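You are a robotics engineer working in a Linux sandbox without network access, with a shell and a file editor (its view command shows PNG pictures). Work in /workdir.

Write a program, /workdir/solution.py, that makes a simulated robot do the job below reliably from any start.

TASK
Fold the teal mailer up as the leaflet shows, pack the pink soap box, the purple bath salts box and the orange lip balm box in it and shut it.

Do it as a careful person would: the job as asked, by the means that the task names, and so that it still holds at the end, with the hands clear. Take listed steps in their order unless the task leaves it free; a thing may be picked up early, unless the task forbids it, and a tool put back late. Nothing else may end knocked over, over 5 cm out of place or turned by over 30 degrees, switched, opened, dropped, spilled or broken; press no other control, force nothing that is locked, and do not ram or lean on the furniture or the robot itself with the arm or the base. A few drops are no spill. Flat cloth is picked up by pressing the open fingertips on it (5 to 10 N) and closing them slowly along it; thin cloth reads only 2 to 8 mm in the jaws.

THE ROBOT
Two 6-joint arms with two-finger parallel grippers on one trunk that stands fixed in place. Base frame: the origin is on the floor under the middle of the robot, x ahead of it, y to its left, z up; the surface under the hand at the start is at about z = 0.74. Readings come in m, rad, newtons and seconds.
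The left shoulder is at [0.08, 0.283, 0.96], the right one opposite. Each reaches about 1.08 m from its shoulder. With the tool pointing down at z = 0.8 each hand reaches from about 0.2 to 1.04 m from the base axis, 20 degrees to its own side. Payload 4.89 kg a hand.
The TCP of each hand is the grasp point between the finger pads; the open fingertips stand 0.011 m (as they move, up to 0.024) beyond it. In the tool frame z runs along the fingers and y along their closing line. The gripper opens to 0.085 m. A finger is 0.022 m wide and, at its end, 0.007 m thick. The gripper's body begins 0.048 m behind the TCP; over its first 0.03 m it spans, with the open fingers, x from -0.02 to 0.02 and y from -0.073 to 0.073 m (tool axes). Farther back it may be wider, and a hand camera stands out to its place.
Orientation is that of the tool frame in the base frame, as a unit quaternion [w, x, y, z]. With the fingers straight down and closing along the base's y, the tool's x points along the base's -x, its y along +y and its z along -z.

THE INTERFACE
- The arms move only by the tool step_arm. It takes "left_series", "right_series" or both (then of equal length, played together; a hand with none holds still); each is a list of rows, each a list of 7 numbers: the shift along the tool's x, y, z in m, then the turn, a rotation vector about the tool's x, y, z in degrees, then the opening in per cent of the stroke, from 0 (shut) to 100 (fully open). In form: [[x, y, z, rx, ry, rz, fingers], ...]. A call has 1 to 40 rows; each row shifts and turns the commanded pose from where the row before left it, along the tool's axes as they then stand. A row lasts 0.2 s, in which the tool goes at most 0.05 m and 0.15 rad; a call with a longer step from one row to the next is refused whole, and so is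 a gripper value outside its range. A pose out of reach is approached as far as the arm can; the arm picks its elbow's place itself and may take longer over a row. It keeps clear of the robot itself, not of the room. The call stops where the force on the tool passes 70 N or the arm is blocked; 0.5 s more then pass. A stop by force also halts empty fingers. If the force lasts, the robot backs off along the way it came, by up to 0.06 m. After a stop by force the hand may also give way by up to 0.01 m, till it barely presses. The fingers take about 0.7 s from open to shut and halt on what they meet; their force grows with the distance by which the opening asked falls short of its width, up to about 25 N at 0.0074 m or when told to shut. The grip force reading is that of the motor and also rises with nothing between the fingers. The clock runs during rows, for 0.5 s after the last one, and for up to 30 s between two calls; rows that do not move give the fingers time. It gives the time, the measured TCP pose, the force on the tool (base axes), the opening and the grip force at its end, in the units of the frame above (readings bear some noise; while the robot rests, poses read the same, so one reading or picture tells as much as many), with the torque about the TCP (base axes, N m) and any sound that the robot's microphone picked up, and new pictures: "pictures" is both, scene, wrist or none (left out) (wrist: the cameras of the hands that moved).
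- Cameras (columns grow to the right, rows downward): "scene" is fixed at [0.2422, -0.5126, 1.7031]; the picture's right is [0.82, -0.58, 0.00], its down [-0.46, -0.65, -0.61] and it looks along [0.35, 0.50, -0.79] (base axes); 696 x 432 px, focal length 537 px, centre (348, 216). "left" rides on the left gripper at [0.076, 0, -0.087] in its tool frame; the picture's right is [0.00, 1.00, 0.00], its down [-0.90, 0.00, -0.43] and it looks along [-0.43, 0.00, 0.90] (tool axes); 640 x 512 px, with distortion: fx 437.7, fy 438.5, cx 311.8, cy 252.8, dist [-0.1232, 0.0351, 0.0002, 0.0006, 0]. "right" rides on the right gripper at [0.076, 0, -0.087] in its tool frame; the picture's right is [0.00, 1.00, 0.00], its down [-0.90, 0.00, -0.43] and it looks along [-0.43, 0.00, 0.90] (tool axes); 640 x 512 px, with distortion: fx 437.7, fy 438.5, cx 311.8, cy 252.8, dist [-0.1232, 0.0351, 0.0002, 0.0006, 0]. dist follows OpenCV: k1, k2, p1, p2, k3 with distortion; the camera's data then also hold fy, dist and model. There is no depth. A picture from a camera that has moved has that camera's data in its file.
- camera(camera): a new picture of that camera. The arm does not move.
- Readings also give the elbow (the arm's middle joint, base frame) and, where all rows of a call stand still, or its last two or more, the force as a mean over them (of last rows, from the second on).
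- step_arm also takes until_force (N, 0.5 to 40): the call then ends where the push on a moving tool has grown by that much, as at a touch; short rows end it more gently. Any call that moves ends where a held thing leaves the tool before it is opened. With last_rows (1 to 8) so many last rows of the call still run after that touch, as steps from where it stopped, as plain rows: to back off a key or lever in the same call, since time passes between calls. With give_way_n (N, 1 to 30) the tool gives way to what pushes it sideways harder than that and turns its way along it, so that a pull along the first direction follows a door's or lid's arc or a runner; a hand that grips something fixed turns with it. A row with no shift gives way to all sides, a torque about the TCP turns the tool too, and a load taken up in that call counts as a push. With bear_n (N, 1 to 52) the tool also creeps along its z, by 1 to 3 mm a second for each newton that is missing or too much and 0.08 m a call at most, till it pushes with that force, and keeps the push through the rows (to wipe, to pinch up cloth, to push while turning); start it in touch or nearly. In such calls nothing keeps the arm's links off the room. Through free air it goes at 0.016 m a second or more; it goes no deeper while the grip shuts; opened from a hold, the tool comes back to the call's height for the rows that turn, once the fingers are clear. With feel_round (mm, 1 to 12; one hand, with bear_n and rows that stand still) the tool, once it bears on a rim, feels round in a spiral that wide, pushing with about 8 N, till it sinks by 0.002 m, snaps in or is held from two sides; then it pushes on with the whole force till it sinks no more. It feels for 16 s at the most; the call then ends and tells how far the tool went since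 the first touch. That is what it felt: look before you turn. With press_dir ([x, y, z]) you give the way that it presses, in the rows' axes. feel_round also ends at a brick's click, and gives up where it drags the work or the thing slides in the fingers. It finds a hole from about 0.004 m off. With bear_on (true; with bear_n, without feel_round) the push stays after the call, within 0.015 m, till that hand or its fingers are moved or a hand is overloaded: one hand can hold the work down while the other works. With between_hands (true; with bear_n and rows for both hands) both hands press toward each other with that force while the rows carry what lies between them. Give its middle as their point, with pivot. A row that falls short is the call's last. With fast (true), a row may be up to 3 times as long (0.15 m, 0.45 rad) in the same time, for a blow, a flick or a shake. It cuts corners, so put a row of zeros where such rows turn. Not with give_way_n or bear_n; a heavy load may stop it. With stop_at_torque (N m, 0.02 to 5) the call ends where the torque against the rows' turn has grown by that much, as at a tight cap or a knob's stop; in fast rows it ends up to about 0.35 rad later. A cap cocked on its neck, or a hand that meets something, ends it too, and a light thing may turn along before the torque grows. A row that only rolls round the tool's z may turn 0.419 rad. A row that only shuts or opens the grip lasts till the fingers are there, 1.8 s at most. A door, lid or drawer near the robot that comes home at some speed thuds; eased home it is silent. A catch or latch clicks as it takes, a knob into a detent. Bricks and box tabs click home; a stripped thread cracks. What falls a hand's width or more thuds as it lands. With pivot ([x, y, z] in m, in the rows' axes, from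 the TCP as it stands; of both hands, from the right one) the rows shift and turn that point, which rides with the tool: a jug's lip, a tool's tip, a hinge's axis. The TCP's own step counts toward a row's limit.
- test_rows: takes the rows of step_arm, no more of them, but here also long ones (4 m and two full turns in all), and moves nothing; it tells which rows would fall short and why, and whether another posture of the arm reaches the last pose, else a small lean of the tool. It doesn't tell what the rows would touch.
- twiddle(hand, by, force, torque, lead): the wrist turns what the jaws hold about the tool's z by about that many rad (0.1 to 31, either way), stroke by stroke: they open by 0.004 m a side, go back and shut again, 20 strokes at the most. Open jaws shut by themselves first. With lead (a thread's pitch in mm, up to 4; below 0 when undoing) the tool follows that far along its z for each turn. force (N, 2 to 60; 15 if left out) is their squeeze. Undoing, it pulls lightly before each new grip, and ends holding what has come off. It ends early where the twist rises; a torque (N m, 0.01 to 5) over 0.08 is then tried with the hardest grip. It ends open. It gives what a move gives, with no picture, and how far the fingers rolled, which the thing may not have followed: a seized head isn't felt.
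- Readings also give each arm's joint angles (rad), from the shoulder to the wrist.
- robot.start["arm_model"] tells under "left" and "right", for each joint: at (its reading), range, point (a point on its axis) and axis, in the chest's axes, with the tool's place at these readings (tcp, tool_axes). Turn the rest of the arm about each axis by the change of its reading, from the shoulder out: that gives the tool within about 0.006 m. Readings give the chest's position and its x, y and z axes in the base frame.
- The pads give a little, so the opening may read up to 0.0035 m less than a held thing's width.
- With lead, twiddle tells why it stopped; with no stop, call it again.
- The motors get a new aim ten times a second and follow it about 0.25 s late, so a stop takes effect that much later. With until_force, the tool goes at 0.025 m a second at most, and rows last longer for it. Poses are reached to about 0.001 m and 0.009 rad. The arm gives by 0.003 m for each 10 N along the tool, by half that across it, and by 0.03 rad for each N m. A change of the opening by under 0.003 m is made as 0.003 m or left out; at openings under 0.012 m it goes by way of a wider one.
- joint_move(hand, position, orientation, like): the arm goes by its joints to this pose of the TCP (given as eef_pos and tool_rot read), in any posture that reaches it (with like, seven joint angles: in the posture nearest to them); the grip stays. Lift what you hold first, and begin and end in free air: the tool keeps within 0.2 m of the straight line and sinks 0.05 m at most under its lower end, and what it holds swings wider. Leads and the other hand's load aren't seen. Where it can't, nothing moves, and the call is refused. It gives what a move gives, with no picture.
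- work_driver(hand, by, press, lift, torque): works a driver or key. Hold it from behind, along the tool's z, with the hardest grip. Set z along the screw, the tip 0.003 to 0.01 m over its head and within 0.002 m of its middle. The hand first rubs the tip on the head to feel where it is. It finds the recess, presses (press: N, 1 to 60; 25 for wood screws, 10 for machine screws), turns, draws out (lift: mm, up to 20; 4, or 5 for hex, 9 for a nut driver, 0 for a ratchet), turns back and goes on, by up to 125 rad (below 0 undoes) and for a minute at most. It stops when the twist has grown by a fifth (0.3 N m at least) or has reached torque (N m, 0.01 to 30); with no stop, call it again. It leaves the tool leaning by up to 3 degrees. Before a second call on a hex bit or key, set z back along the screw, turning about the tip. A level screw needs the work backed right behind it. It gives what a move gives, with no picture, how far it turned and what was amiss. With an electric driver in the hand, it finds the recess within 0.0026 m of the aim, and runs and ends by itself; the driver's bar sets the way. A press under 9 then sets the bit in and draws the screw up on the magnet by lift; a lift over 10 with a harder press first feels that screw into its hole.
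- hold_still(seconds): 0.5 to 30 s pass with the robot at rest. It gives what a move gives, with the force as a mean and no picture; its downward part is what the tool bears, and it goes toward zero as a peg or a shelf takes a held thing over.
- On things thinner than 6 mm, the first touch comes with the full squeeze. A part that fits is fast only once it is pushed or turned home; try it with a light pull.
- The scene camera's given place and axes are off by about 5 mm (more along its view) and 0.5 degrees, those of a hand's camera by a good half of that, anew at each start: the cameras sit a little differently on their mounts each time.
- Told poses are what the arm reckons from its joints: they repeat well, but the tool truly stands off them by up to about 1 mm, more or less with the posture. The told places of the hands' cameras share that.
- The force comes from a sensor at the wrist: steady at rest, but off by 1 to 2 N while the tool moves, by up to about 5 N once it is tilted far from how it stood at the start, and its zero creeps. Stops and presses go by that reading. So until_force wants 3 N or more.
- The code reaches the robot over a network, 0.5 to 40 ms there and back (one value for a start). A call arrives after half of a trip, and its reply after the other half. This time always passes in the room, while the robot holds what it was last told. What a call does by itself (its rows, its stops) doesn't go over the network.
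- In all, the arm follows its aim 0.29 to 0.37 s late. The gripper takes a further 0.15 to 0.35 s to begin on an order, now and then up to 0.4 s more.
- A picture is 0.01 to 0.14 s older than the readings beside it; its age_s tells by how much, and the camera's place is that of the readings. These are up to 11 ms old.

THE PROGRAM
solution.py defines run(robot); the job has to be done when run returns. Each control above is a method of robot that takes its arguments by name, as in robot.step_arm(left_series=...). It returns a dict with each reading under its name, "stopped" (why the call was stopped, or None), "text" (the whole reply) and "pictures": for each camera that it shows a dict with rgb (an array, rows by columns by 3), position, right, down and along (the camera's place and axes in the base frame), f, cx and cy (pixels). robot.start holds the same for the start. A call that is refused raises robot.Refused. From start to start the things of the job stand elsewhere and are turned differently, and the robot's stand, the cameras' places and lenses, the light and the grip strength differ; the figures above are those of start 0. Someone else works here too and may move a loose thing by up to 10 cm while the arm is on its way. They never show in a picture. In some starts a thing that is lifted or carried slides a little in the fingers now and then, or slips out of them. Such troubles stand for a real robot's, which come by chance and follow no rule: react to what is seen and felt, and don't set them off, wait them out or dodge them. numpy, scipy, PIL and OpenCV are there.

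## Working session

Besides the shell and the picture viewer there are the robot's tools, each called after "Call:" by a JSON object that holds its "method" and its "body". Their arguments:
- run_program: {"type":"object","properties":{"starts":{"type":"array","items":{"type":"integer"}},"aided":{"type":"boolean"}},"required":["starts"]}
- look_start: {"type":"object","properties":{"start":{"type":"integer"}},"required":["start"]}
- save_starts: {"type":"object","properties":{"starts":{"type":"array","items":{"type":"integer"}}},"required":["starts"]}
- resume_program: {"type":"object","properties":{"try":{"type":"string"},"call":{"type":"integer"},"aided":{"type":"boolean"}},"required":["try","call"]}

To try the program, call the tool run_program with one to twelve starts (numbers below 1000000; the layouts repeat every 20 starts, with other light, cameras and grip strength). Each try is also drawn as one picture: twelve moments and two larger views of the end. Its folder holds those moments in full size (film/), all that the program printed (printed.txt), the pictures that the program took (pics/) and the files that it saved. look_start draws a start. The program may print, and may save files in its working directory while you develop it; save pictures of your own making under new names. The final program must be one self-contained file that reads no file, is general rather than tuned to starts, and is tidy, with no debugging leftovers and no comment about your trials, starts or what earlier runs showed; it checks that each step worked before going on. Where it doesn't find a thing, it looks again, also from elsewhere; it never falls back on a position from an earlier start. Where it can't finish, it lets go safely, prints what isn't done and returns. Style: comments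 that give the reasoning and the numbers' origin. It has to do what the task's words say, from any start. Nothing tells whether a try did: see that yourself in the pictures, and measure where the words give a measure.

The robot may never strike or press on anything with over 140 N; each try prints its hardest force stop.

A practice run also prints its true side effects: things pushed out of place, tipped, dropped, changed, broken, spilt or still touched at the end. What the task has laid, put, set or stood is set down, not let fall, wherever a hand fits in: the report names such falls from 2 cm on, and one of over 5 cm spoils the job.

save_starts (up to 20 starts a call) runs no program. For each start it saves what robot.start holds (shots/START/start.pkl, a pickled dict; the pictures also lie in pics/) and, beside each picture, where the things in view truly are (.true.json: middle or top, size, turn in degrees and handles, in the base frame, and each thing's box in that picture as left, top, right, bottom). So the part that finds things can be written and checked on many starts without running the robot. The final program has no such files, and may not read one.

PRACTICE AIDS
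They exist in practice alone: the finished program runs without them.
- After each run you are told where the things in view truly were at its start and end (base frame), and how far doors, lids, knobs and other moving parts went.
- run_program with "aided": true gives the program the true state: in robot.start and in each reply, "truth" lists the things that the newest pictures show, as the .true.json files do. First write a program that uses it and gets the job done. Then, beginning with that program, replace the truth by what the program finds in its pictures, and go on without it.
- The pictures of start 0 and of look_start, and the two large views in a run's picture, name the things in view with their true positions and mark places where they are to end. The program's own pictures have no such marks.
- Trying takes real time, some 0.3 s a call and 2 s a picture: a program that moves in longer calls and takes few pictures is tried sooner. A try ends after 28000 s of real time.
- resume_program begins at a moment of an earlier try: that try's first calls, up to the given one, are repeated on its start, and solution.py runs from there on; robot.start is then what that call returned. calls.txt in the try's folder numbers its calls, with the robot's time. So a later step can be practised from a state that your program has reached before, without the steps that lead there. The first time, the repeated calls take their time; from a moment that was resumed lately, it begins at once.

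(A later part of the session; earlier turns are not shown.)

View /workdir/view/leafs.png

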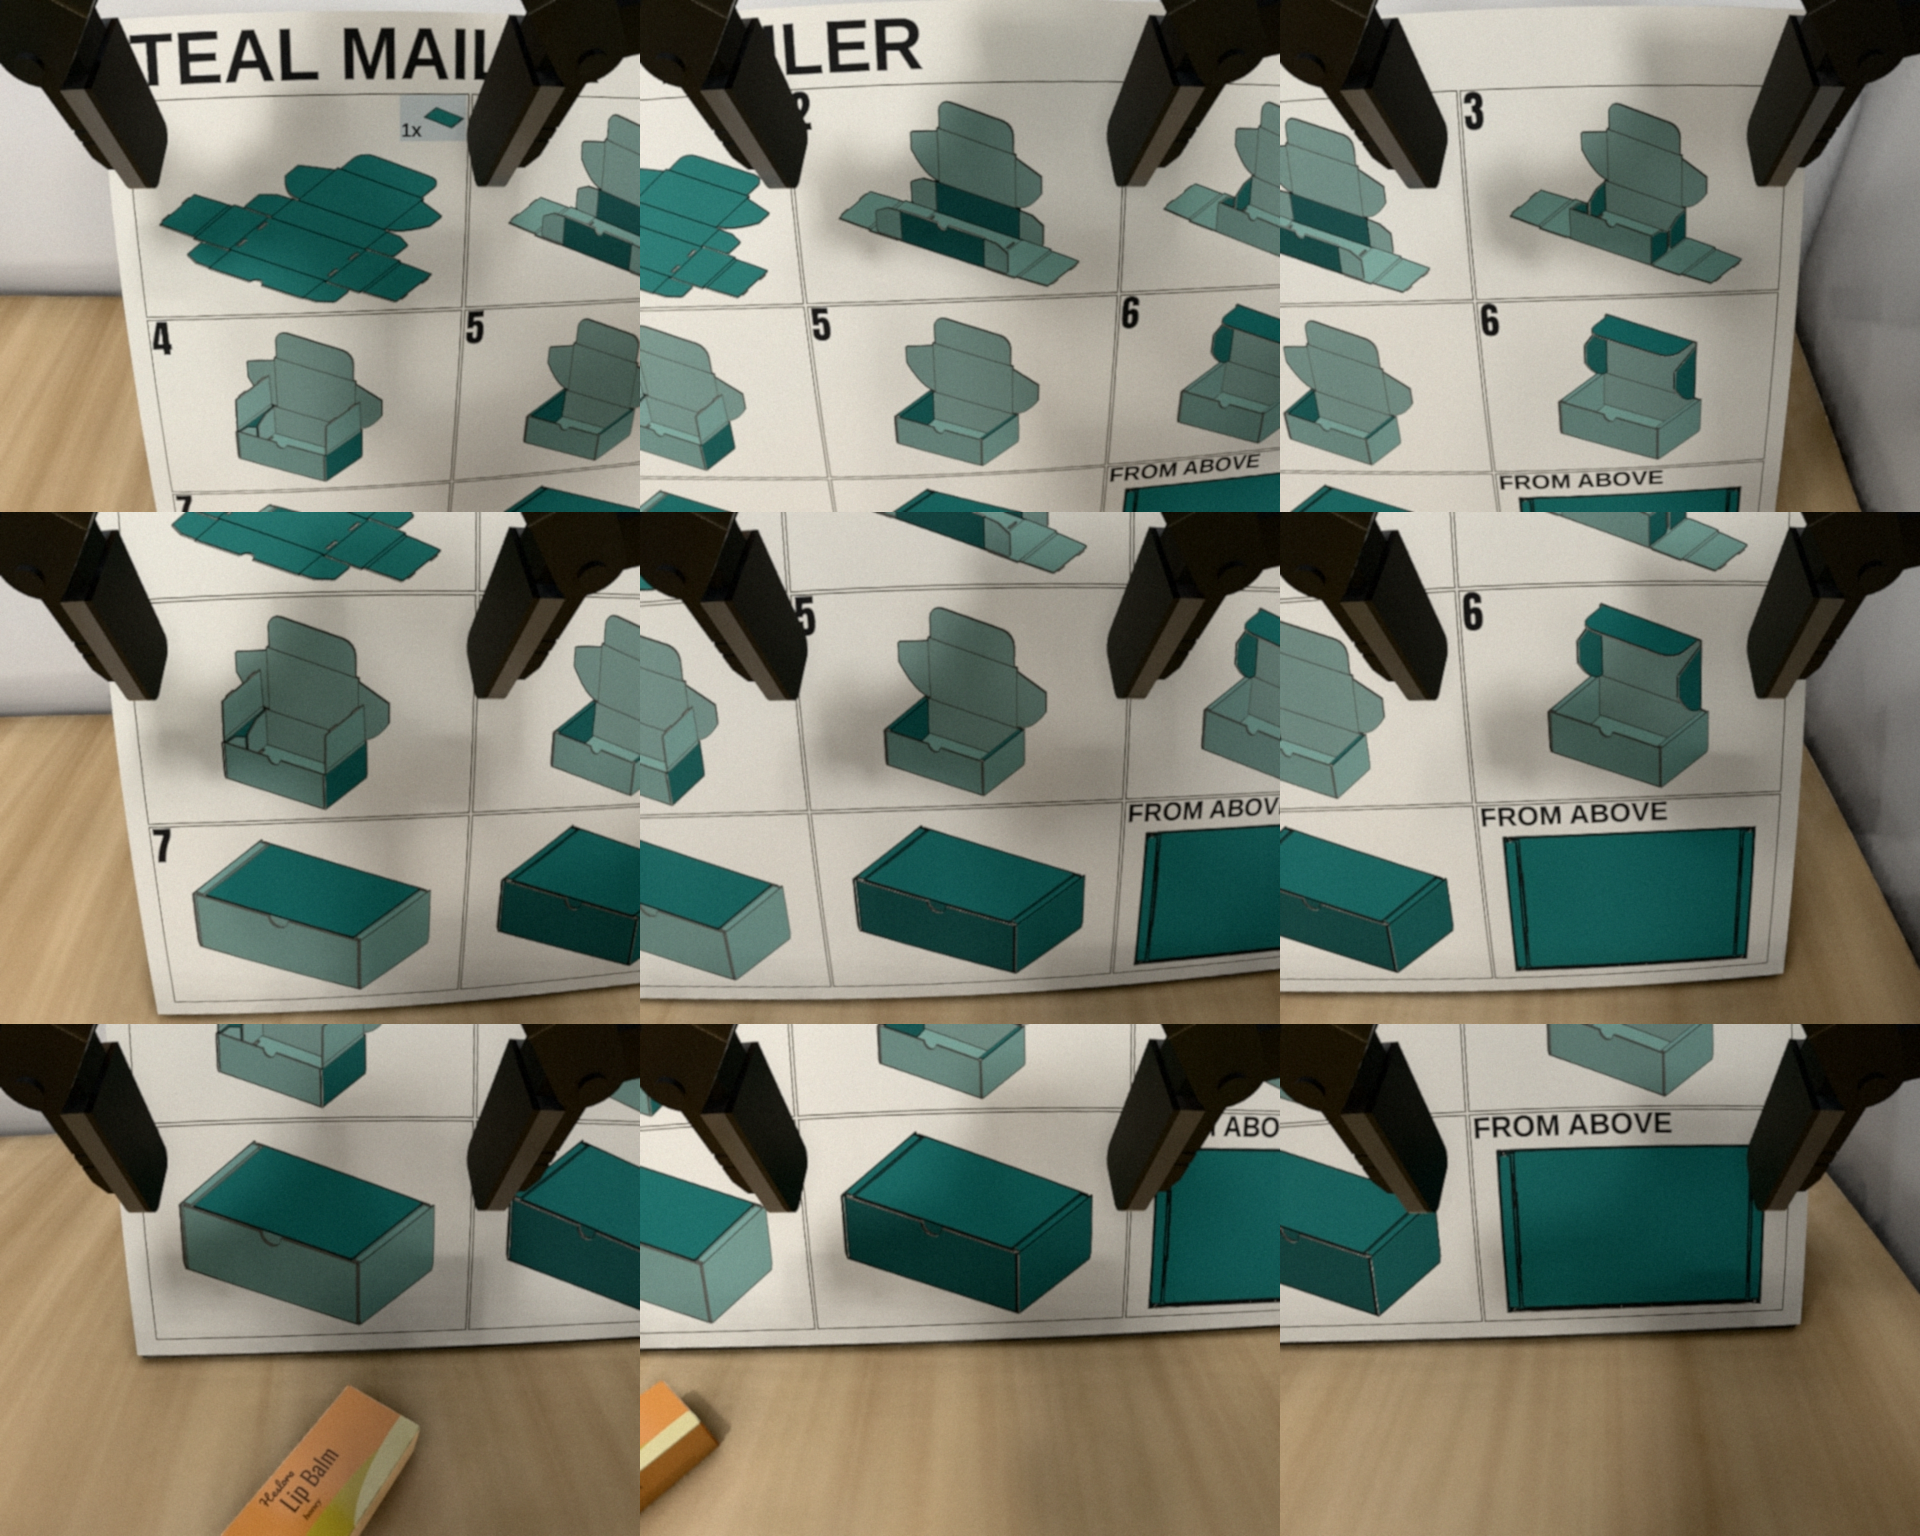

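```bash
cd /workdir; cat > dev/geo.py <<'EOF'
import numpy as np, cv2, pickle, json
def project(cam,P):
    P=np.asarray(P,float); d=P-np.asarray(cam['position'])
    z=d@np.asarray(cam['along']); x=d@np.asarray(cam['right'])/z; y=d@np.asarray(cam['down'])/z
    if 'dist' in cam and cam['dist'] is not None:
        k1,k2,p1,p2,k3=cam['dist']; r2=x*x+y*y; s=1+k1*r2+k2*r2**2+k3*r2**3
        x,y=x*s+2*p1*x*y+p2*(r2+2*x*x), y*s+p1*(r2+2*y*y)+2*p2*x*y
    return np.stack([cam['f']*x+cam['cx'],cam.get('fy',cam['f'])*y+cam['cy']],-1),z
def ortho(cam,O,U,V,ur,vr,res):
    u=np.arange(ur[0],ur[1],res); v=np.arange(vr[1],vr[0],-res)
    P=np.asarray(O)+u[None,:,None]*np.asarray(U)+v[:,None,None]*np.asarray(V)
    px,z=project(cam,P)
    return cv2.remap(cam['rgb'],px[...,0].astype('f4'),px[...,1].astype('f4'),cv2.INTER_CUBIC)
EOF
python3 -c "
import sys; sys.path.insert(0,'dev')
from geo import *
C=[pickle.load(open(f'runs/002_start5/blank{i}.pkl','rb')) for i in range(10)]
a=np.radians(-85); U=np.array([np.cos(a),np.sin(a),0]); V=np.array([-np.sin(a),np.cos(a),0])
res=0.0003
ims=[ortho(c,[0.351,0.2,0.743],U,V,(-0.25,0.25),(-0.14,0.31),res) for c in C]
acc=np.zeros(ims[0].shape); w=np.zeros(ims[0].shape[:2])+1e-9
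u=np.arange(-0.25,0.25,res); v=np.arange(0.31,-0.14,-res)
P=np.array([0.351,0.2,0.743])+u[None,:,None]*U+v[:,None,None]*V
best=np.full(w.shape,1e9)
out=ims[0].copy()
for c,im in zip(C[1:],ims[1:]):
    px,z=project(c,P); d=np.hypot(px[...,0]-312,(px[...,1]-180))
    d[(px[...,1]>300)&(np.abs(px[...,0]-312)>130)]=1e10
    d[(px[...,1]<3)|(px[...,1]>508)|(px[...,0]<3)|(px[...,0]>636)]=1e10
    m=d<best; best[m]=d[m]; out[m]=im[m]
out=np.ascontiguousarray(out[:,:,::-1])
for x in range(-240,250,20):
    X=int((x/1000+0.25)/res); cv2.line(out,(X,0),(X,12),(0,0,255),1); cv2.putText(out,str(x),(X-15,28),0,0.45,(0,0,255))
for y in range(-120,310,20):
    Y=int((0.31-y/1000)/res); cv2.line(out,(0,Y),(12,Y),(0,0,255),1); cv2.putText(out,str(y),(14,Y+4),0,0.45,(0,0,255))
cv2.imwrite('view/ortho.png',out)
"
```

```text
(no output)
```

View /workdir/view/ortho.png

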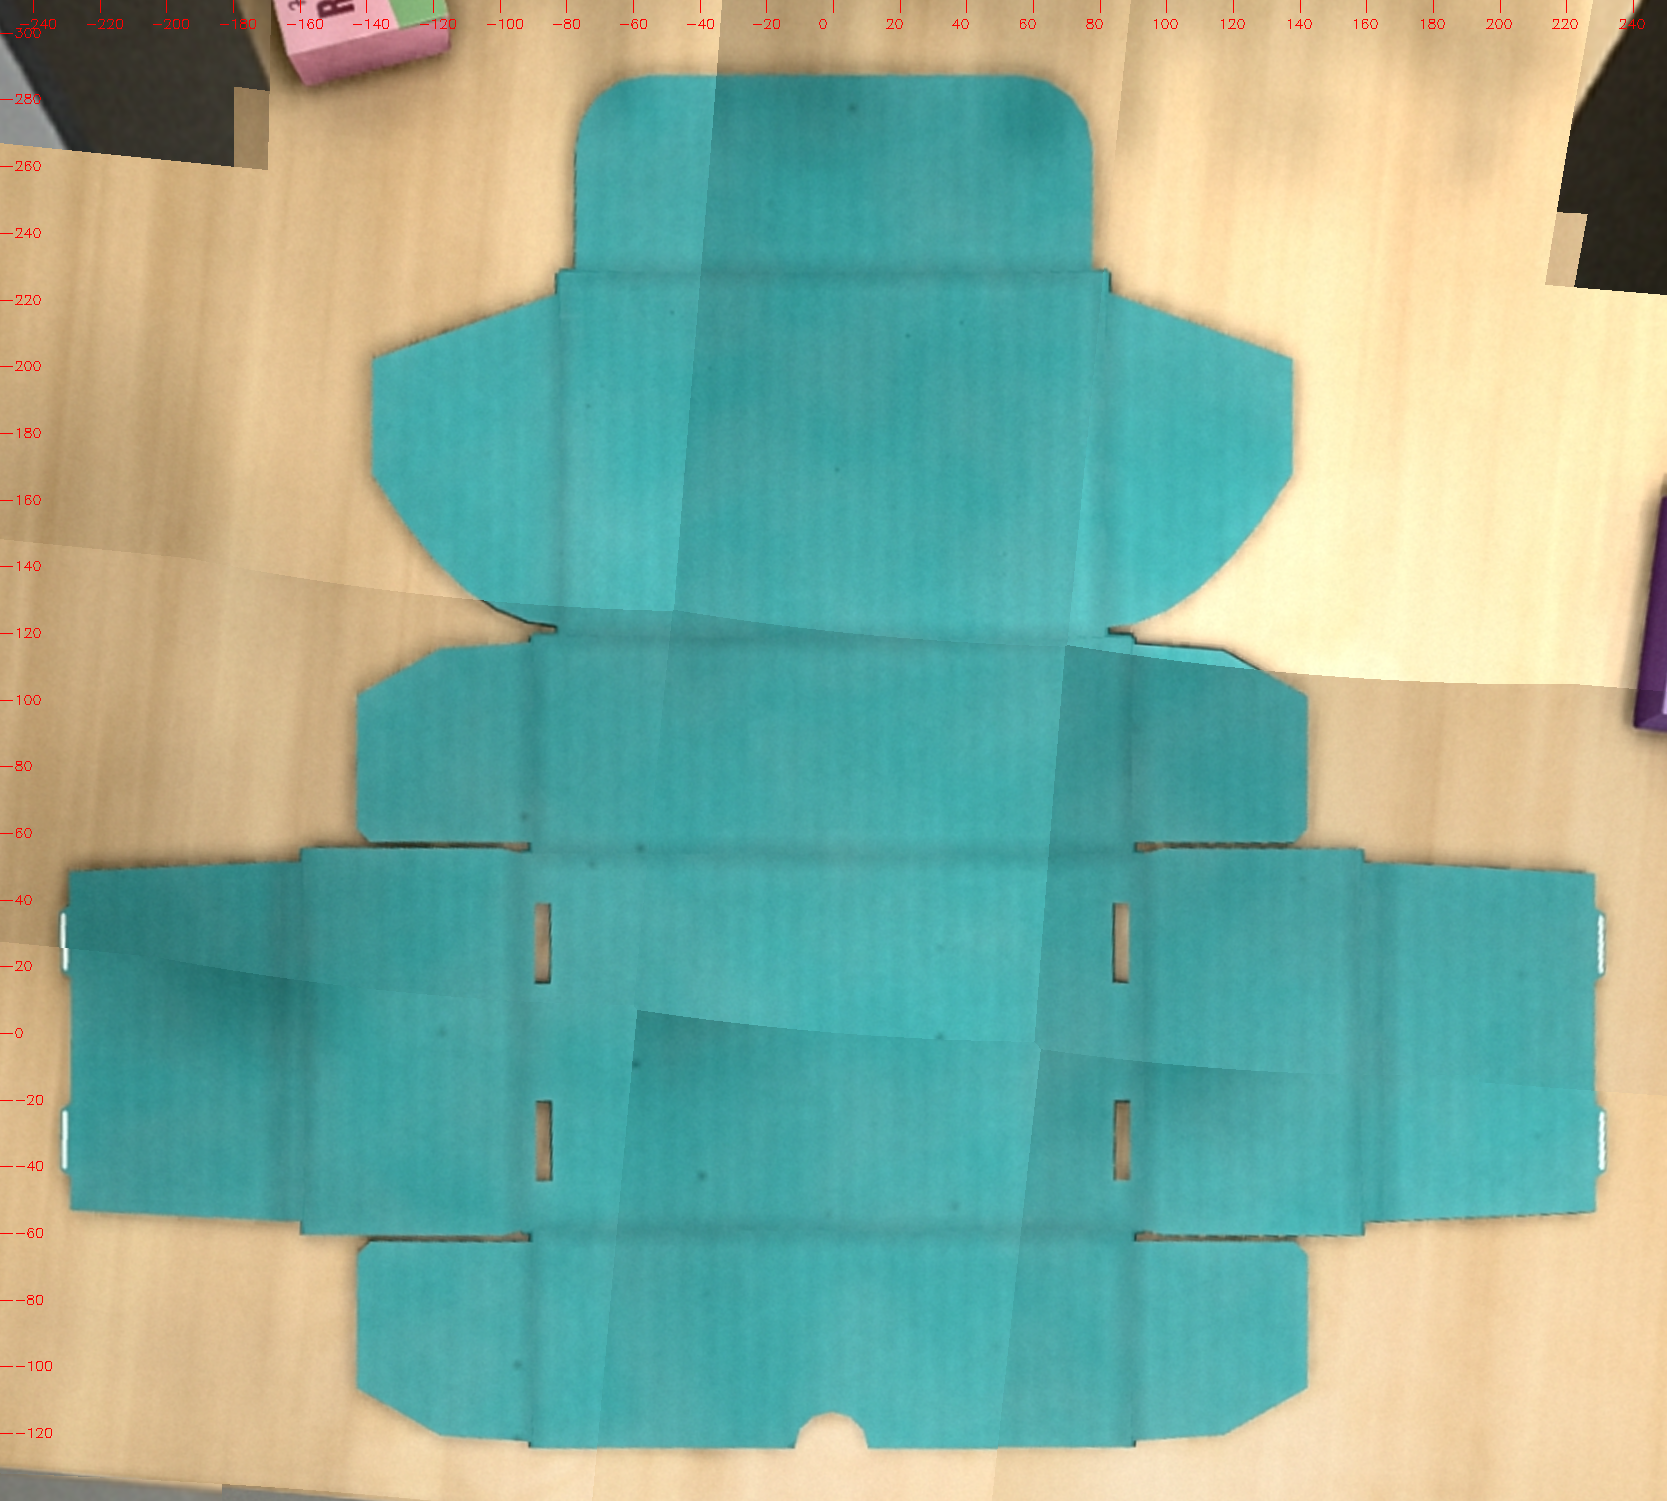

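```bash
cd /workdir
cat > dev/base1.py <<'EOF'
import numpy as np, cv2, pickle, time
from scipy.spatial.transform import Rotation as Rot
np.set_printoptions(precision=4,suppress=True,linewidth=200)
def quat2R(q): return Rot.from_quat([q[1],q[2],q[3],q[0]]).as_matrix()
def unit(v): v=np.asarray(v,float); return v/np.linalg.norm(v)
def frame(z,y):
    z=unit(z); y=np.asarray(y,float); y=unit(y-z*(y@z)); return np.column_stack([np.cross(y,z),y,z])
def rot(ax,deg): return Rot.from_rotvec(unit(ax)*np.radians(deg)).as_matrix()
DOWN=frame([0,0,-1],[0,1,0])
Z=np.array([0,0,1.])
SH={'front wall':'F','back wall':'B','lid':'lid','tuck flap':'tuck','left outer wall':'Lo','left wall top':'Lt','left inner wall':'Li','right outer wall':'Ro','right wall top':'Rt','right inner wall':'Ri','left front ear':'LFe','right front ear':'RFe','left back ear':'LBe','right back ear':'RBe','left lid wing':'Lw','right lid wing':'Rw'}
class Bot:
    def __init__(s,robot):
        s.r=robot; s.last=robot.start; s.T={}
        s.g={h:min(100,robot.start[h+'_width']/0.085*100) for h in('left','right')}
        s.note(robot.start)
    def note(s,r):
        s.now={t['name']:t for t in r.get('truth',[])}
        s.T.update(s.now)
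    def angles(s):
        m=s.now.get('teal mailer')
        return (f"M{m['centre']} y{m['yaw']} t{m['tilt']} " if m else '')+' '.join(f"{v}={s.now['teal mailer '+k]['now']:.0f}" for k,v in SH.items() if 'teal mailer '+k in s.now)
    def pose(s,h): return np.array(s.last[h+'_eef_pos']),quat2R(s.last[h+'_tool_rot'])
    def go(s,h,p,R,g=None,step=0.04,**kw):
        p0,R0=s.pose(h); p=np.asarray(p,float)
        if g is not None: s.g[h]=g
        rv=Rot.from_matrix(R0.T@R).as_rotvec()
        n=int(max(1,np.ceil(np.linalg.norm(p-p0)/step),np.ceil(np.linalg.norm(rv)/0.13)))
        rows=[];Rc=R0
        for i in range(n):
            rows.append(list(Rc.T@(p-p0)/n)+list(np.degrees(rv/n))+[s.g[h]])
            Rc=Rc@Rot.from_rotvec(rv/n).as_matrix()
        for i in range(0,n,40):
            s.raw(**{h+'_series':[[float(x) for x in r] for r in rows[i:i+40]]},**kw)
        return s.last
    def raw(s,**kw):
        s.last=s.r.step_arm(**kw); s.note(s.last); return s.last
    def say(s,tag,h):
        r=s.last
        print(f"{tag}: t={r['time_s']} p={r[h+'_eef_pos']} F={r[h+'_force']} w={r[h+'_width']} stop={r['stopped']} | {s.angles()}")
EOF
cat dev/base1.py > solution.py; cat >> solution.py <<'EOF'
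def run(robot):
    b=Bot(robot)
    m=b.T['teal mailer']; a=np.radians(m['yaw']); O=np.array(m['centre'][:2]+[0.74])
    U=np.array([np.cos(a),np.sin(a),0]); V=np.array([-np.sin(a),np.cos(a),0])
    def P(u,v,z): return O+(u*U+v*V+z*Z)/1000
    t=time.time()
    R=frame(-Z,-U)
    b.go('right',P(260,0,40),R,0); b.say('above','right')
    b.go('right',P(260,0,15),R,step=0.002,until_force=4); b.say('touch table','right'); print(b.last['text'])
    b.raw(right_series=[[0,0,0,0,0,0,0]]*3); b.say('still','right')
    for i in range(3):
        b.raw(right_series=[[0,0,0.001,0,0,0,0]]+[[0,0,0,0,0,0,0]]*3); b.say('1mm','right')
    b.raw(right_series=[[0,0,0,0,0,0,0]]*3); b.say('still','right')
    b.go('right',P(260,0,40),R,0)
    b.go('right',P(200,0,40),R,0)
    b.go('right',P(200,0,15),R,step=0.002,until_force=4); b.say('touch card','right')
    b.raw(right_series=[[0,0,0,0,0,0,0]]*3); b.say('still','right')
    for i in range(2):
        b.raw(right_series=[[0,0,0.001,0,0,0,0]]+[[0,0,0,0,0,0,0]]*3); b.say('1mm','right')
    b.raw(right_series=[[0,-0.004,0,0,0,0,0]]*5); b.say('drag','right')
    b.raw(right_series=[[0,0,0,0,0,0,0]]*3); b.say('still','right')
    b.raw(right_series=[[0,0.004,0,0,0,0,0]]*5); b.say('drag','right')
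    b.raw(right_series=[[0,0,0,0,0,0,0]]*3); b.say('still','right')
    b.go('right',P(200,0,40),R,0)
    print(time.time()-t)
    print(b.last.keys())
EOF
```

```text
(no output)
```

Call:
{"method": "run_program", "body": {"starts": [19], "aided": true}}

```text
start 19: the program ran to its end; ended at 27 s after 18 calls; force stops 0; side effects: none; picture: runs/003_start19/film.png
truly, at the start (base frame, m): teal mailer middle [0.442, 0.231, 0.741], turned -87.0 degrees; pink soap box middle [0.66, 0.445, 0.75], turned 78.0 degrees; teal mailer inside top [0.446, 0.232, 0.743], turned -87.0 degrees; purple bath salts box middle [0.641, 0.035, 0.749], turned -85.0 degrees; orange lip balm box middle [0.652, -0.165, 0.749], turned -42.0 degrees; teal mailer left lid wing middle [0.613, 0.347, 0.741], turned to 0.0 degrees (shut 90.0, open 0.0); teal mailer left back ear middle [0.523, 0.351, 0.741], turned to 0.0 degrees (shut 90.0, open 0.0); teal mailer right lid wing middle [0.625, 0.136, 0.741], turned to 0.0 degrees (shut 90.0, open 0.0); teal mailer right inner wall middle [0.454, 0.034, 0.741], turned to 0.0 degrees (shut 90.0, open 0.0); teal mailer right back ear middle [0.536, 0.121, 0.741], turned to 0.0 degrees (shut 90.0, open 0.0); teal mailer right wall top middle [0.452, 0.07, 0.741], turned to 0.0 degrees (shut 90.0, open 0.0); teal mailer left wall top middle [0.433, 0.393, 0.741], turned to 0.0 degrees (shut 90.0, open 0.0); teal mailer left inner wall middle [0.431, 0.428, 0.741], turned to 0.0 degrees (shut 90.0, open 0.0); teal mailer left outer wall middle [0.435, 0.357, 0.741], turned to -0.0 degrees (shut 90.0, open 0.0); teal mailer lid middle [0.619, 0.241, 0.741], turned to -0.0 degrees (shut 90.0, open 0.0); mailer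 leaflet middle [0.877, -0.288, 0.873], turned -89.0 degrees
truly, at the end (base frame, m): teal mailer middle [0.443, 0.231, 0.742], turned -87.0 degrees; pink soap box middle [0.66, 0.445, 0.75], turned 78.0 degrees; teal mailer inside top [0.447, 0.231, 0.743], turned -87.0 degrees; purple bath salts box middle [0.641, 0.035, 0.749], turned -85.0 degrees; teal mailer right inner wall middle [0.454, 0.034, 0.742], turned to 0.0 degrees (shut 90.0, open 0.0); teal mailer right wall top middle [0.452, 0.069, 0.742], turned to -0.0 degrees (shut 90.0, open 0.0); teal mailer right outer wall middle [0.45, 0.105, 0.742], turned to -0.0 degrees (shut 90.0, open 0.0); teal mailer right front ear middle [0.362, 0.111, 0.742], turned to 0.0 degrees (shut 90.0, open 0.0); teal mailer right back ear middle [0.537, 0.121, 0.742], turned to 0.0 degrees (shut 90.0, open 0.0); teal mailer right lid wing middle [0.626, 0.135, 0.742], turned to 0.0 degrees (shut 90.0, open 0.0); teal mailer front wall middle [0.355, 0.226, 0.742], turned to 0.0 degrees (shut 90.0, open 0.0); teal mailer back wall middle [0.532, 0.236, 0.742], turned to -0.0 degrees (shut 90.0, open 0.0); teal mailer lid middle [0.619, 0.241, 0.742], turned to 0.0 degrees (shut 90.0, open 0.0); teal mailer left lid wing middle [0.614, 0.347, 0.742], turned to 0.0 degrees (shut 90.0, open 0.0); teal mailer left back ear middle [0.524, 0.351, 0.742], turned to 0.0 degrees (shut 90.0, open 0.0); teal mailer left outer wall middle [0.436, 0.357, 0.742], turned to 0.0 degrees (shut 90.0, open 0.0)
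truly, parts that move: teal mailer left lid wing turns from 90 (shut) to 0 (open) degrees: 0 at the start, 0 to 0 on the way, 0 at the end; teal mailer left back ear turns from 90 (shut) to 0 (open) degrees: 0 at the start, 0 to 0 on the way, 0 at the end; teal mailer right lid wing turns from 90 (shut) to 0 (open) degrees: 0 at the start, 0 to 0 on the way, 0 at the end; teal mailer right inner wall turns from 90 (shut) to 0 (open) degrees: 0 at the start, 0 to 0 on the way, 0 at the end; teal mailer right back ear turns from 90 (shut) to 0 (open) degrees: 0 at the start, 0 to 0 on the way, 0 at the end; teal mailer right wall top turns from 90 (shut) to 0 (open) degrees: 0 at the start, 0 to 0 on the way, -0 at the end; teal mailer left wall top turns from 90 (shut) to 0 (open) degrees: 0 at the start, 0 to 0 on the way, 0 at the end; teal mailer left inner wall turns from 90 (shut) to 0 (open) degrees: 0 at the start, 0 to 0 on the way, 0 at the end
: t=9.0 p=[0.4555, -0.0281, 0.7642] F=[-1.0, -1.0, 5.0] w=0.0 stop=None | M[0.442, 0.231, 0.741] y-87.0 t0 F=0 B=-0 lid=-0 Ro=-0 Rt=0 Ri=0 RFe=-0 LBe=0 RBe=0 Lw=0 Rw=0
1mm: t=10.4 p=[0.4555, -0.0281, 0.7642] F=[-1.9, -1.6, 7.6] w=0.0 stop=None | M[0.442, 0.231, 0.741] y-87.0 t0 F=0 B=-0 lid=-0 Ro=-0 Rt=0 Ri=0 RFe=-0 LBe=0 RBe=0 Lw=0 Rw=0
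still: t=11.6 p=[0.4555, -0.0281, 0.7642] F=[-1.8, -1.5, 7.8] w=0.0 stop=None | M[0.442, 0.231, 0.741] y-87.0 t0 F=0 B=-0 lid=-0 Ro=-0 Rt=0 Ri=0 RFe=-0 LBe=0 RBe=0 Lw=0 Rw=0
touch card: t=15.9 p=[0.4532, 0.0317, 0.767] F=[-0.5, -0.6, 0.6] w=0.0 stop=stopped in row 9 (right hand): the force on the tool changed by as much as was asked; the commanded pose now lies on the row's line, as far along as the tool got | M[0.442, 0.231, 0.742] y-87.0 t0 F=-0 B=-0 lid=0 Ro=-0 Rt=-0 Ri=0 RFe=-0 LBe=0 RBe=-0 Lw=0 Rw=0
still: t=17.1 p=[0.4531, 0.0317, 0.767] F=[-0.5, -0.7, 0.4] w=0.0 stop=None | M[0.442, 0.231, 0.742] y-87.0 t0 F=-0 B=-0 lid=0 Ro=-0 Rt=-0 Ri=0 RFe=-0 LBe=0 RBe=-0 Lw=0 Rw=0
1mm: t=18.5 p=[0.4531, 0.0317, 0.7669] F=[-1.1, -0.9, 2.8] w=0.0 stop=None | M[0.442, 0.231, 0.742] y-87.0 t0 F=-0 B=-0 lid=0 Ro=-0 Rt=-0 Ri=0 RFe=-0 LBe=0 RBe=-0 Lw=0 Rw=0
1mm: t=20.0 p=[0.4531, 0.0317, 0.7669] F=[-1.6, -1.2, 5.5] w=0.0 stop=None | M[0.442, 0.231, 0.741] y-87.0 t0 F=-0 B=-0 lid=0 Ro=-0 Rt=-0 Ri=0 RFe=-0 LBe=0 RBe=-0 Lw=0 Rw=0
drag: t=21.6 p=[0.4536, 0.0125, 0.7668] F=[-0.7, 2.4, 4.9] w=0.0 stop=None | M[0.442, 0.216, 0.742] y-86.0 t0 F=0 B=-0 lid=0 Ro=0 Rt=-0 Ri=0 RFe=0 LBe=0 RBe=0 Lw=0 Rw=0
still: t=22.8 p=[0.4537, 0.0125, 0.7668] F=[-1.1, 2.5, 5.3] w=0.0 stop=None | M[0.442, 0.216, 0.742] y-86.0 t0 F=0 B=-0 lid=0 Ro=-0 Rt=-0 Ri=0 RFe=0 LBe=0 RBe=0 Lw=0 Rw=0
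drag: t=24.4 p=[0.4529, 0.0313, 0.7671] F=[0.3, -3.4, 5.8] w=0.0 stop=None | M[0.443, 0.231, 0.742] y-87.0 t0 F=0 B=-0 lid=0 Ro=-0 Rt=-0 Ri=0 RFe=0 LBe=0 RBe=0 Lw=0 Rw=0
still: t=25.6 p=[0.4529, 0.0314, 0.767] F=[0.4, -3.3, 5.6] w=0.0 stop=None | M[0.443, 0.231, 0.742] y-87.0 t0 F=0 B=-0 lid=0 Ro=-0 Rt=-0 Ri=0 RFe=0 LBe=0 RBe=0 Lw=0 Rw=0
43.6599395275116
dict_keys(['stopped', 'text', 'time_s', 'left_eef_pos', 'left_tool_rot', 'left_force', 'left_moment', 'left_width', 'left_grasp_force', 'left_joint angles', 'left_elbow', 'right_eef_pos', 'right_tool_rot', 'right_force', 'right_moment', 'right_width', 'right_grasp_force', 'right_joint angles', 'right_elbow', "right joints allow a turn about the tool's z of", 'chest position', 'chest axes', 'head pan, tilt', 'truth', 'pictures'])
```

```bash
cd /workdir
cat > dev/base1.py <<'EOF'
import numpy as np, cv2, pickle, time
from scipy.spatial.transform import Rotation as Rot
np.set_printoptions(precision=4,suppress=True,linewidth=200)
def quat2R(q): return Rot.from_quat([q[1],q[2],q[3],q[0]]).as_matrix()
def unit(v): v=np.asarray(v,float); return v/np.linalg.norm(v)
def frame(z,y):
    z=unit(z); y=np.asarray(y,float); y=unit(y-z*(y@z)); return np.column_stack([np.cross(y,z),y,z])
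def framex(z,x):
    z=unit(z); x=np.asarray(x,float); x=unit(x-z*(x@z)); return np.column_stack([x,np.cross(z,x),z])
def rot(ax,deg): return Rot.from_rotvec(unit(ax)*np.radians(deg)).as_matrix()
def sind(a): return np.sin(np.radians(a))
def cosd(a): return np.cos(np.radians(a))
DOWN=frame([0,0,-1],[0,1,0])
Z=np.array([0,0,1.])
TIP=0.0242
SH={'front wall':'F','back wall':'B','lid':'lid','tuck flap':'tuck','left outer wall':'Lo','left wall top':'Lt','left inner wall':'Li','right outer wall':'Ro','right wall top':'Rt','right inner wall':'Ri','left front ear':'LFe','right front ear':'RFe','left back ear':'LBe','right back ear':'RBe','left lid wing':'Lw','right lid wing':'Rw'}
LOG=open('log.txt','w')
def log(*a): print(*a,file=LOG,flush=True)
class Bot:
    def __init__(s,robot):
        s.r=robot; s.last=robot.start; s.T={}; s.n=0
        s.g={h:min(100,robot.start[h+'_width']/0.085*100) for h in('left','right')}
        s.cmd={h:s.pose(h) for h in('left','right')}
        s.note(robot.start)
    def note(s,r):
        s.now={t['name']:t for t in r.get('truth',[])}
        s.T.update(s.now)
    def mailer(s):
        m=s.T['teal mailer']; a=np.radians(m['yaw']); s.O=np.array(m['centre'][:2]+[0.74])
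        s.U=np.array([np.cos(a),np.sin(a),0]); s.V=np.array([-np.sin(a),np.cos(a),0]); s.M=np.column_stack([s.U,s.V,Z])
    def P(s,u,v,z): return s.O+s.M@np.array([u,v,z])/1000
    def loc(s,p): return s.M.T@(p-s.O)*1000
    def angles(s):
        m=s.now.get('teal mailer')
        return (f"M{m['centre']} y{m['yaw']:.0f} t{m['tilt']} " if m else '')+' '.join(f"{v}={s.now['teal mailer '+k]['now']:.0f}" for k,v in SH.items() if 'teal mailer '+k in s.now and abs(s.now['teal mailer '+k]['now'])>0.6)
    def pose(s,h): return np.array(s.last[h+'_eef_pos']),quat2R(s.last[h+'_tool_rot'])
    def tip(s,h,cmd=False):
        p,R=s.cmd[h] if cmd else s.pose(h); return p+R[:,2]*TIP
    def path(s,way,step=0.04,turn=0.13,**kw):
        """way: {hand:[(tip,R,g),...]} equal lengths"""
        rows={h:[] for h in way}; poses={h:[] for h in way}
        cur={h:(s.cmd[h][0]+s.cmd[h][1][:,2]*TIP,s.cmd[h][1],s.g[h]) for h in way}
        for k in range(len(next(iter(way.values())))):
            n=1
            for h in way:
                p0,R0,_=cur[h]; p,R=way[h][k][:2]
                ang=np.linalg.norm(Rot.from_matrix(R0.T@R).as_rotvec())
                n=int(max(n,np.ceil((np.linalg.norm(p-p0))/step-1e-6),np.ceil(ang/turn-1e-6),np.ceil((np.linalg.norm(p-p0)+ang*TIP)/0.048)))
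            for h in way:
                p0,R0,g=cur[h]; p,R=way[h][k][:2]
                if len(way[h][k])>2 and way[h][k][2] is not None: g=way[h][k][2]
                rv=Rot.from_matrix(R0.T@R).as_rotvec(); Rc=R0; pc=p0-R0[:,2]*TIP
                for i in range(1,n+1):
                    Rn=R0@Rot.from_rotvec(rv*i/n).as_matrix(); pn=p0+(p-p0)*i/n-Rn[:,2]*TIP
                    rows[h].append([float(x) for x in list(Rc.T@(pn-pc))+list(np.degrees(rv/n))+[g]]); poses[h].append((pn,Rn,g)); Rc,pc=Rn,pn
                cur[h]=(p,R,g)
        N=len(rows[h])
        for i in range(0,N,40):
            s.raw(**{h+'_series':rows[h][i:i+40] for h in way},**kw)
            for h in way:
                pn,Rn,g=poses[h][min(i+40,N)-1]; s.cmd[h]=(pn,Rn); s.g[h]=g
            if s.last['stopped'] or 'bear_n' in kw:
                for h in way:
                    if 'until_force' in kw: s.cmd[h]=(s.pose(h)[0],s.cmd[h][1])
                    else: s.cmd[h]=s.pose(h)
                if s.last['stopped']:
                    if 'until_force' not in kw: log('STOP',s.last['stopped'])
                    break
        return s.last
    def go(s,h,p,R=None,g=None,**kw): return s.path({h:[(np.asarray(p,float),s.cmd[h][1] if R is None else R,g)]},**kw)
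    def by(s,h,d,**kw): return s.go(h,s.tip(h,True)+np.asarray(d),**kw)
    def raw(s,**kw):
        s.last=s.r.step_arm(**kw); s.n+=1; s.note(s.last); return s.last
    def look(s,c):
        r=s.r.camera(camera=c); s.n+=1; s.note(r); return r['pictures'][c]
    def say(s,tag,h):
        r=s.last
        snd=[l for l in r['text'].split('\n') if 'sound' in l or 'heard' in l or 'short' in l]
        log(f"[{s.n}] {tag}: t={r['time_s']} tip={s.loc(s.tip(h)).round(1)} F={(s.M.T@r[h+'_force']).round(1)} w={r[h+'_width']*1000:.1f} {'stop' if r['stopped'] else ''} | {s.angles()}",*snd)
EOF
cat dev/base1.py > solution.py; cat >> solution.py <<'EOF'
def run(robot):
    b=Bot(robot); b.mailer(); P=b.P; U,V=b.U,b.V
    RL=framex(-Z*cosd(25)+U*sind(25),-V)
    RR=framex(-Z*cosd(15)-U*sind(15),-V)
    b.path({'left':[(P(-125,10,40),RL,0)],'right':[(P(40,-140,150),RR,0)]})
    b.go('left',P(-125,10,-5),step=0.004,until_force=4); b.say('hold','left')
    b.by('left',-Z*0.004); b.say('hold','left')
    b.go('right',P(40,-140,10)); 
    b.go('right',P(40,-140,-5),step=0.002,until_force=3); b.say('table','right')
    z0=b.loc(b.tip('right'))[2]+0.5
    b.go('right',P(40,-140,z0))
    b.go('right',P(40,-125,z0),step=0.002,until_force=3); b.say('edge','right')
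    v0=b.loc(b.tip('right'))[1]
    b.go('right',P(40,v0+0.7,z0)); b.say('pre','right')
    r=65
    for a in (5,10,20,30,45,60):
        b.go('right',P(40,v0+0.7+r*(1-cosd(a)),z0+r*sind(a)),step=0.004); b.say(f'arc{a}','right')
    b.look('scene')
    for a in (75,90,105,120,135,150):
        h=45 if a<=105 else 50*sind(a)
        v=-56.5-11-(h if a>=90 else 65*sind(a))*cosd(a)/sind(a)-1.5
        b.go('right',P(40,v,h),step=0.006); b.say(f'push{a}','right')
        b.path({'right':[(P(40,v-20,h+15),RR),(P(40,-135,max(h,45)),RR)]},step=0.01); b.say(f'  rel','right')
        b.go('right',P(40,-135,25)); b.say(f'  rel','right')
        b.go('right',P(40,-135,40))
    b.last=robot.hold_still(seconds=20); b.note(b.last); b.say('wait','right')
EOF
```

```text
(no output)
```

Call:
{"method": "run_program", "body": {"starts": [19], "aided": true}}

```text
start 19: the program ran to its end; ended at 88 s after 40 calls; force stops 0; side effects: gift left side is still touched; picture: runs/004_start19/film.png
truly, at the start (base frame, m): teal mailer middle [0.442, 0.231, 0.741], turned -87.0 degrees; pink soap box middle [0.66, 0.445, 0.75], turned 78.0 degrees; teal mailer inside top [0.446, 0.232, 0.743], turned -87.0 degrees; purple bath salts box middle [0.641, 0.035, 0.749], turned -85.0 degrees; orange lip balm box middle [0.652, -0.165, 0.749], turned -42.0 degrees; teal mailer left lid wing middle [0.613, 0.347, 0.741], turned to 0.0 degrees (shut 90.0, open 0.0); teal mailer left back ear middle [0.523, 0.351, 0.741], turned to 0.0 degrees (shut 90.0, open 0.0); teal mailer right lid wing middle [0.625, 0.136, 0.741], turned to 0.0 degrees (shut 90.0, open 0.0); teal mailer right inner wall middle [0.454, 0.034, 0.741], turned to 0.0 degrees (shut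 90.0, open 0.0); teal mailer right back ear middle [0.536, 0.121, 0.741], turned to 0.0 degrees (shut 90.0, open 0.0); teal mailer right wall top middle [0.452, 0.07, 0.741], turned to 0.0 degrees (shut 90.0, open 0.0); teal mailer left wall top middle [0.433, 0.393, 0.741], turned to 0.0 degrees (shut 90.0, open 0.0); teal mailer left inner wall middle [0.431, 0.428, 0.741], turned to 0.0 degrees (shut 90.0, open 0.0); teal mailer left outer wall middle [0.435, 0.357, 0.741], turned to -0.0 degrees (shut 90.0, open 0.0); teal mailer lid middle [0.619, 0.241, 0.741], turned to -0.0 degrees (shut 90.0, open 0.0); mailer leaflet middle [0.877, -0.288, 0.873], turned -89.0 degrees
truly, at the end (base frame, m): teal mailer middle [0.448, 0.232, 0.741], turned -84.0 degrees; pink soap box middle [0.66, 0.445, 0.75], turned 78.0 degrees; teal mailer inside top [0.452, 0.232, 0.743], turned -84.0 degrees; purple bath salts box middle [0.641, 0.035, 0.749], turned -85.0 degrees; orange lip balm box middle [0.652, -0.165, 0.749], turned -42.0 degrees; teal mailer left outer wall middle [0.436, 0.357, 0.741], turned to -0.0 degrees (shut 90.0, open 0.0); teal mailer left wall top middle [0.433, 0.393, 0.741], turned to 0.0 degrees (shut 90.0, open 0.0); teal mailer left inner wall middle [0.429, 0.428, 0.742], turned to -0.0 degrees (shut 90.0, open 0.0); teal mailer left back ear middle [0.524, 0.355, 0.742], turned to 0.0 degrees (shut 90.0, open 0.0); teal mailer front wall middle [0.36, 0.223, 0.742], turned to 0.2 degrees (shut 90.0, open 0.0); teal mailer left front ear middle [0.35, 0.338, 0.742], turned to 0.0 degrees (shut 90.0, open 0.0); teal mailer right front ear middle [0.372, 0.109, 0.742], turned to -0.0 degrees (shut 90.0, open 0.0); teal mailer back wall middle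 [0.537, 0.241, 0.741], turned to -0.0 degrees (shut 90.0, open 0.0); teal mailer left lid wing middle [0.614, 0.355, 0.742], turned to 0.0 degrees (shut 90.0, open 0.0); teal mailer right outer wall middle [0.461, 0.107, 0.741], turned to -0.0 degrees (shut 90.0, open 0.0); teal mailer right wall top middle [0.464, 0.071, 0.741], turned to -0.0 degrees (shut 90.0, open 0.0)
truly, parts that move: teal mailer left lid wing turns from 90 (shut) to 0 (open) degrees: 0 at the start, 0 to 0 on the way, 0 at the end; teal mailer left back ear turns from 90 (shut) to 0 (open) degrees: 0 at the start, 0 to 0 on the way, 0 at the end; teal mailer right lid wing turns from 90 (shut) to 0 (open) degrees: 0 at the start, 0 to 0 on the way, 0 at the end; teal mailer right inner wall turns from 90 (shut) to 0 (open) degrees: 0 at the start, 0 to 0 on the way, 0 at the end; teal mailer right back ear turns from 90 (shut) to 0 (open) degrees: 0 at the start, 0 to 0 on the way, 0 at the end; teal mailer right wall top turns from 90 (shut) to 0 (open) degrees: 0 at the start, 0 to 0 on the way, -0 at the end; teal mailer left wall top turns from 90 (shut) to 0 (open) degrees: 0 at the start, 0 to 0 on the way, 0 at the end; teal mailer left inner wall turns from 90 (shut) to 0 (open) degrees: 0 at the start, 0 to 0 on the way, -0 at the end
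```

```bash
cd /workdir; cat $(ls -d runs/* | tail -1)/log.txt
```

```text
[2] hold: t=5.7 tip=[-125.2   10.5    4.6] F=[-0.8 -0.7  0.1] w=0.0 stop | M[0.442, 0.231, 0.741] y-87 t0 
[3] hold: t=6.5 tip=[-125.2   10.1    3.9] F=[ 0.3 -1.   9.8] w=0.0  | M[0.442, 0.231, 0.741] y-87 t0 
[5] table: t=9.9 tip=[  40.4 -141.     1.2] F=[1.  0.  0.4] w=0.0 stop | M[0.442, 0.231, 0.741] y-87 t0 
[7] edge: t=12.9 tip=[  40.  -125.1    1.3] F=[ 1.2 -1.8 -0.2] w=0.0  | M[0.448, 0.232, 0.742] y-85 t0 
[8] pre: t=13.8 tip=[  39.9 -124.3    1.3] F=[ 0.7 -1.8 -0.1] w=0.0  | M[0.448, 0.232, 0.742] y-84 t0 
[9] arc5: t=14.8 tip=[  39.8 -124.2    6.7] F=[ 0.8 -0.6 -0.6] w=0.0  | M[0.448, 0.232, 0.741] y-84 t0 
[10] arc10: t=15.8 tip=[  39.9 -123.1   12.4] F=[ 0.6 -0.5 -0.6] w=0.0  | M[0.448, 0.232, 0.741] y-84 t0 
[11] arc20: t=17.0 tip=[  40.3 -119.7   23.6] F=[ 0.2 -0.4 -0.2] w=0.0  | M[0.448, 0.232, 0.741] y-84 t0 
[12] arc30: t=18.4 tip=[  39.8 -115.4   33.8] F=[ 0.6 -0.3  0. ] w=0.0  | M[0.448, 0.232, 0.741] y-84 t0 
[13] arc45: t=20.0 tip=[  39.4 -104.2   47.7] F=[ 0.5 -1.   0.2] w=0.0  | M[0.448, 0.232, 0.741] y-84 t0 
[14] arc60: t=21.6 tip=[ 40.1 -91.1  57.1] F=[ 0.5 -0.7 -0.2] w=0.0  | M[0.448, 0.232, 0.741] y-84 t0 
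[16] push75: t=22.9 tip=[ 40.4 -85.4  43.9] F=[ 0.2 -0.5  0. ] w=0.0  | M[0.448, 0.232, 0.741] y-84 t0 
[17]   rel: t=24.9 tip=[  40.  -134.6   44.2] F=[ 0.6 -0.3  0.1] w=0.0  | M[0.448, 0.232, 0.741] y-84 t0 
[18]   rel: t=25.7 tip=[  39.8 -134.4   24.6] F=[ 0.3 -0.1  0.5] w=0.0  | M[0.448, 0.232, 0.741] y-84 t0 
[20] push90: t=29.6 tip=[ 40.1 -68.1  44.8] F=[ 0.3 -0.1 -0.5] w=0.0  | M[0.448, 0.232, 0.741] y-84 t0 
[21]   rel: t=31.8 tip=[  40.6 -134.8   44. ] F=[0.1 0.1 0.1] w=0.0  | M[0.448, 0.232, 0.741] y-84 t0 
[22]   rel: t=32.6 tip=[  40.  -134.4   24.3] F=[ 0.2 -0.4  0.2] w=0.0  | M[0.448, 0.232, 0.741] y-84 t0 
[24] push105: t=36.9 tip=[ 40.4 -56.1  43.5] F=[ 0.6 -0.3  0.2] w=0.0  | M[0.448, 0.232, 0.741] y-84 t0 
[25]   rel: t=39.3 tip=[  39.7 -134.2   43.7] F=[ 0.4 -0.1  0.4] w=0.0  | M[0.448, 0.232, 0.741] y-84 t0 
[26]   rel: t=40.1 tip=[  39.4 -134.2   23.9] F=[-0.  -0.8  0.2] w=0.0  | M[0.448, 0.232, 0.741] y-84 t0 
[28] push120: t=44.7 tip=[ 39.  -43.6  42.2] F=[ 0.7 -0.5  0.3] w=0.0  | M[0.448, 0.232, 0.741] y-84 t0 
[29]   rel: t=47.5 tip=[  38.7 -134.8   43.5] F=[ 0.6 -0.4  0.1] w=0.0  | M[0.448, 0.232, 0.741] y-84 t0 
[30]   rel: t=48.4 tip=[  38.4 -134.5   24.1] F=[ 0.6 -0.3 -0.1] w=0.0  | M[0.448, 0.232, 0.741] y-84 t0 
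[32] push135: t=53.2 tip=[ 39.1 -32.6  33.6] F=[ 0.2 -0.7 -0.3] w=0.0  | M[0.448, 0.232, 0.741] y-84 t0 
[33]   rel: t=56.2 tip=[  39.4 -134.    42.8] F=[ 0.6 -0.4  0. ] w=0.0  | M[0.448, 0.232, 0.741] y-84 t0 
[34]   rel: t=57.0 tip=[  39.4 -133.9   22.9] F=[ 0.6 -0.1  0.2] w=0.0  | M[0.448, 0.232, 0.741] y-84 t0 
[36] push150: t=62.3 tip=[ 39.2 -23.2  22.1] F=[ 0.5 -0.7  0. ] w=0.0  | M[0.448, 0.232, 0.741] y-84 t0 
[37]   rel: t=65.3 tip=[  39.7 -132.9   41.6] F=[1.1 0.3 0.1] w=0.0  | M[0.448, 0.232, 0.741] y-84 t0 
[38]   rel: t=66.1 tip=[  39.7 -132.9   21.6] F=[ 0.7 -0.2  0.4] w=0.0  | M[0.448, 0.232, 0.741] y-84 t0 
[39] wait: t=87.5 tip=[  39.8 -133.    36.9] F=[ 0.9 -0.1 -0.6] w=0.0  | M[0.448, 0.232, 0.741] y-84 t0 
```

```bash
cd /workdir; cat dev/base1.py > solution.py; cat >> solution.py <<'EOF'
def run(robot):
    b=Bot(robot); b.mailer(); P=b.P; U,V=b.U,b.V
    RL=framex(-Z*cosd(20)-V*sind(20),V) if 0 else framex(-Z*cosd(20)-V*sind(20),-V)
    RR=framex(-Z*cosd(15)-U*sind(15),-V)
    b.path({'left':[(P(20,100,40),RL,100)],'right':[(P(40,-160,150),RR,0)]})
    b.go('left',P(20,100,-15),step=0.004,until_force=4); b.say('hold','left')
    b.by('left',-Z*0.005); b.say('hold','left')
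    b.go('right',P(40,-140,10)); 
    b.go('right',P(40,-140,-5),step=0.002,until_force=3); b.say('table','right')
    z0=b.loc(b.tip('right'))[2]+0.3
    b.go('right',P(40,-140,z0))
    b.go('right',P(40,-125,z0),step=0.002,until_force=3); b.say('edge','right')
    v0=b.loc(b.tip('right'))[1]
    b.go('right',P(40,v0+0.7,z0)); b.say('pre','right')
    r=65
    for a in (5,10,20,30,45,60):
        b.go('right',P(40,v0+0.7+r*(1-cosd(a)),z0+r*sind(a)),step=0.004); b.say(f'arc{a}','right')
        if a==20 and b.now['teal mailer front wall']['now']<5: return
    b.look('scene')
    for a in (75,90,105,120,135):
        h=45 if a<=105 else 50*sind(a)
        v=-56.5-11-(h if a>=90 else 65*sind(a))*cosd(a)/sind(a)-1.5
        b.go('right',P(40,v,h),step=0.006); b.say(f'push{a}','right')
        b.path({'right':[(P(40,v-20,h+15),RR),(P(40,-135,max(h,45)),RR)]},step=0.01); b.say(f'  rel','right')
        b.go('right',P(40,-135,15)); 
        b.go('right',P(40,-110,15)); 
    b.last=robot.hold_still(seconds=20); b.note(b.last); b.say('wait','right')
EOF
```

```text
(no output)
```

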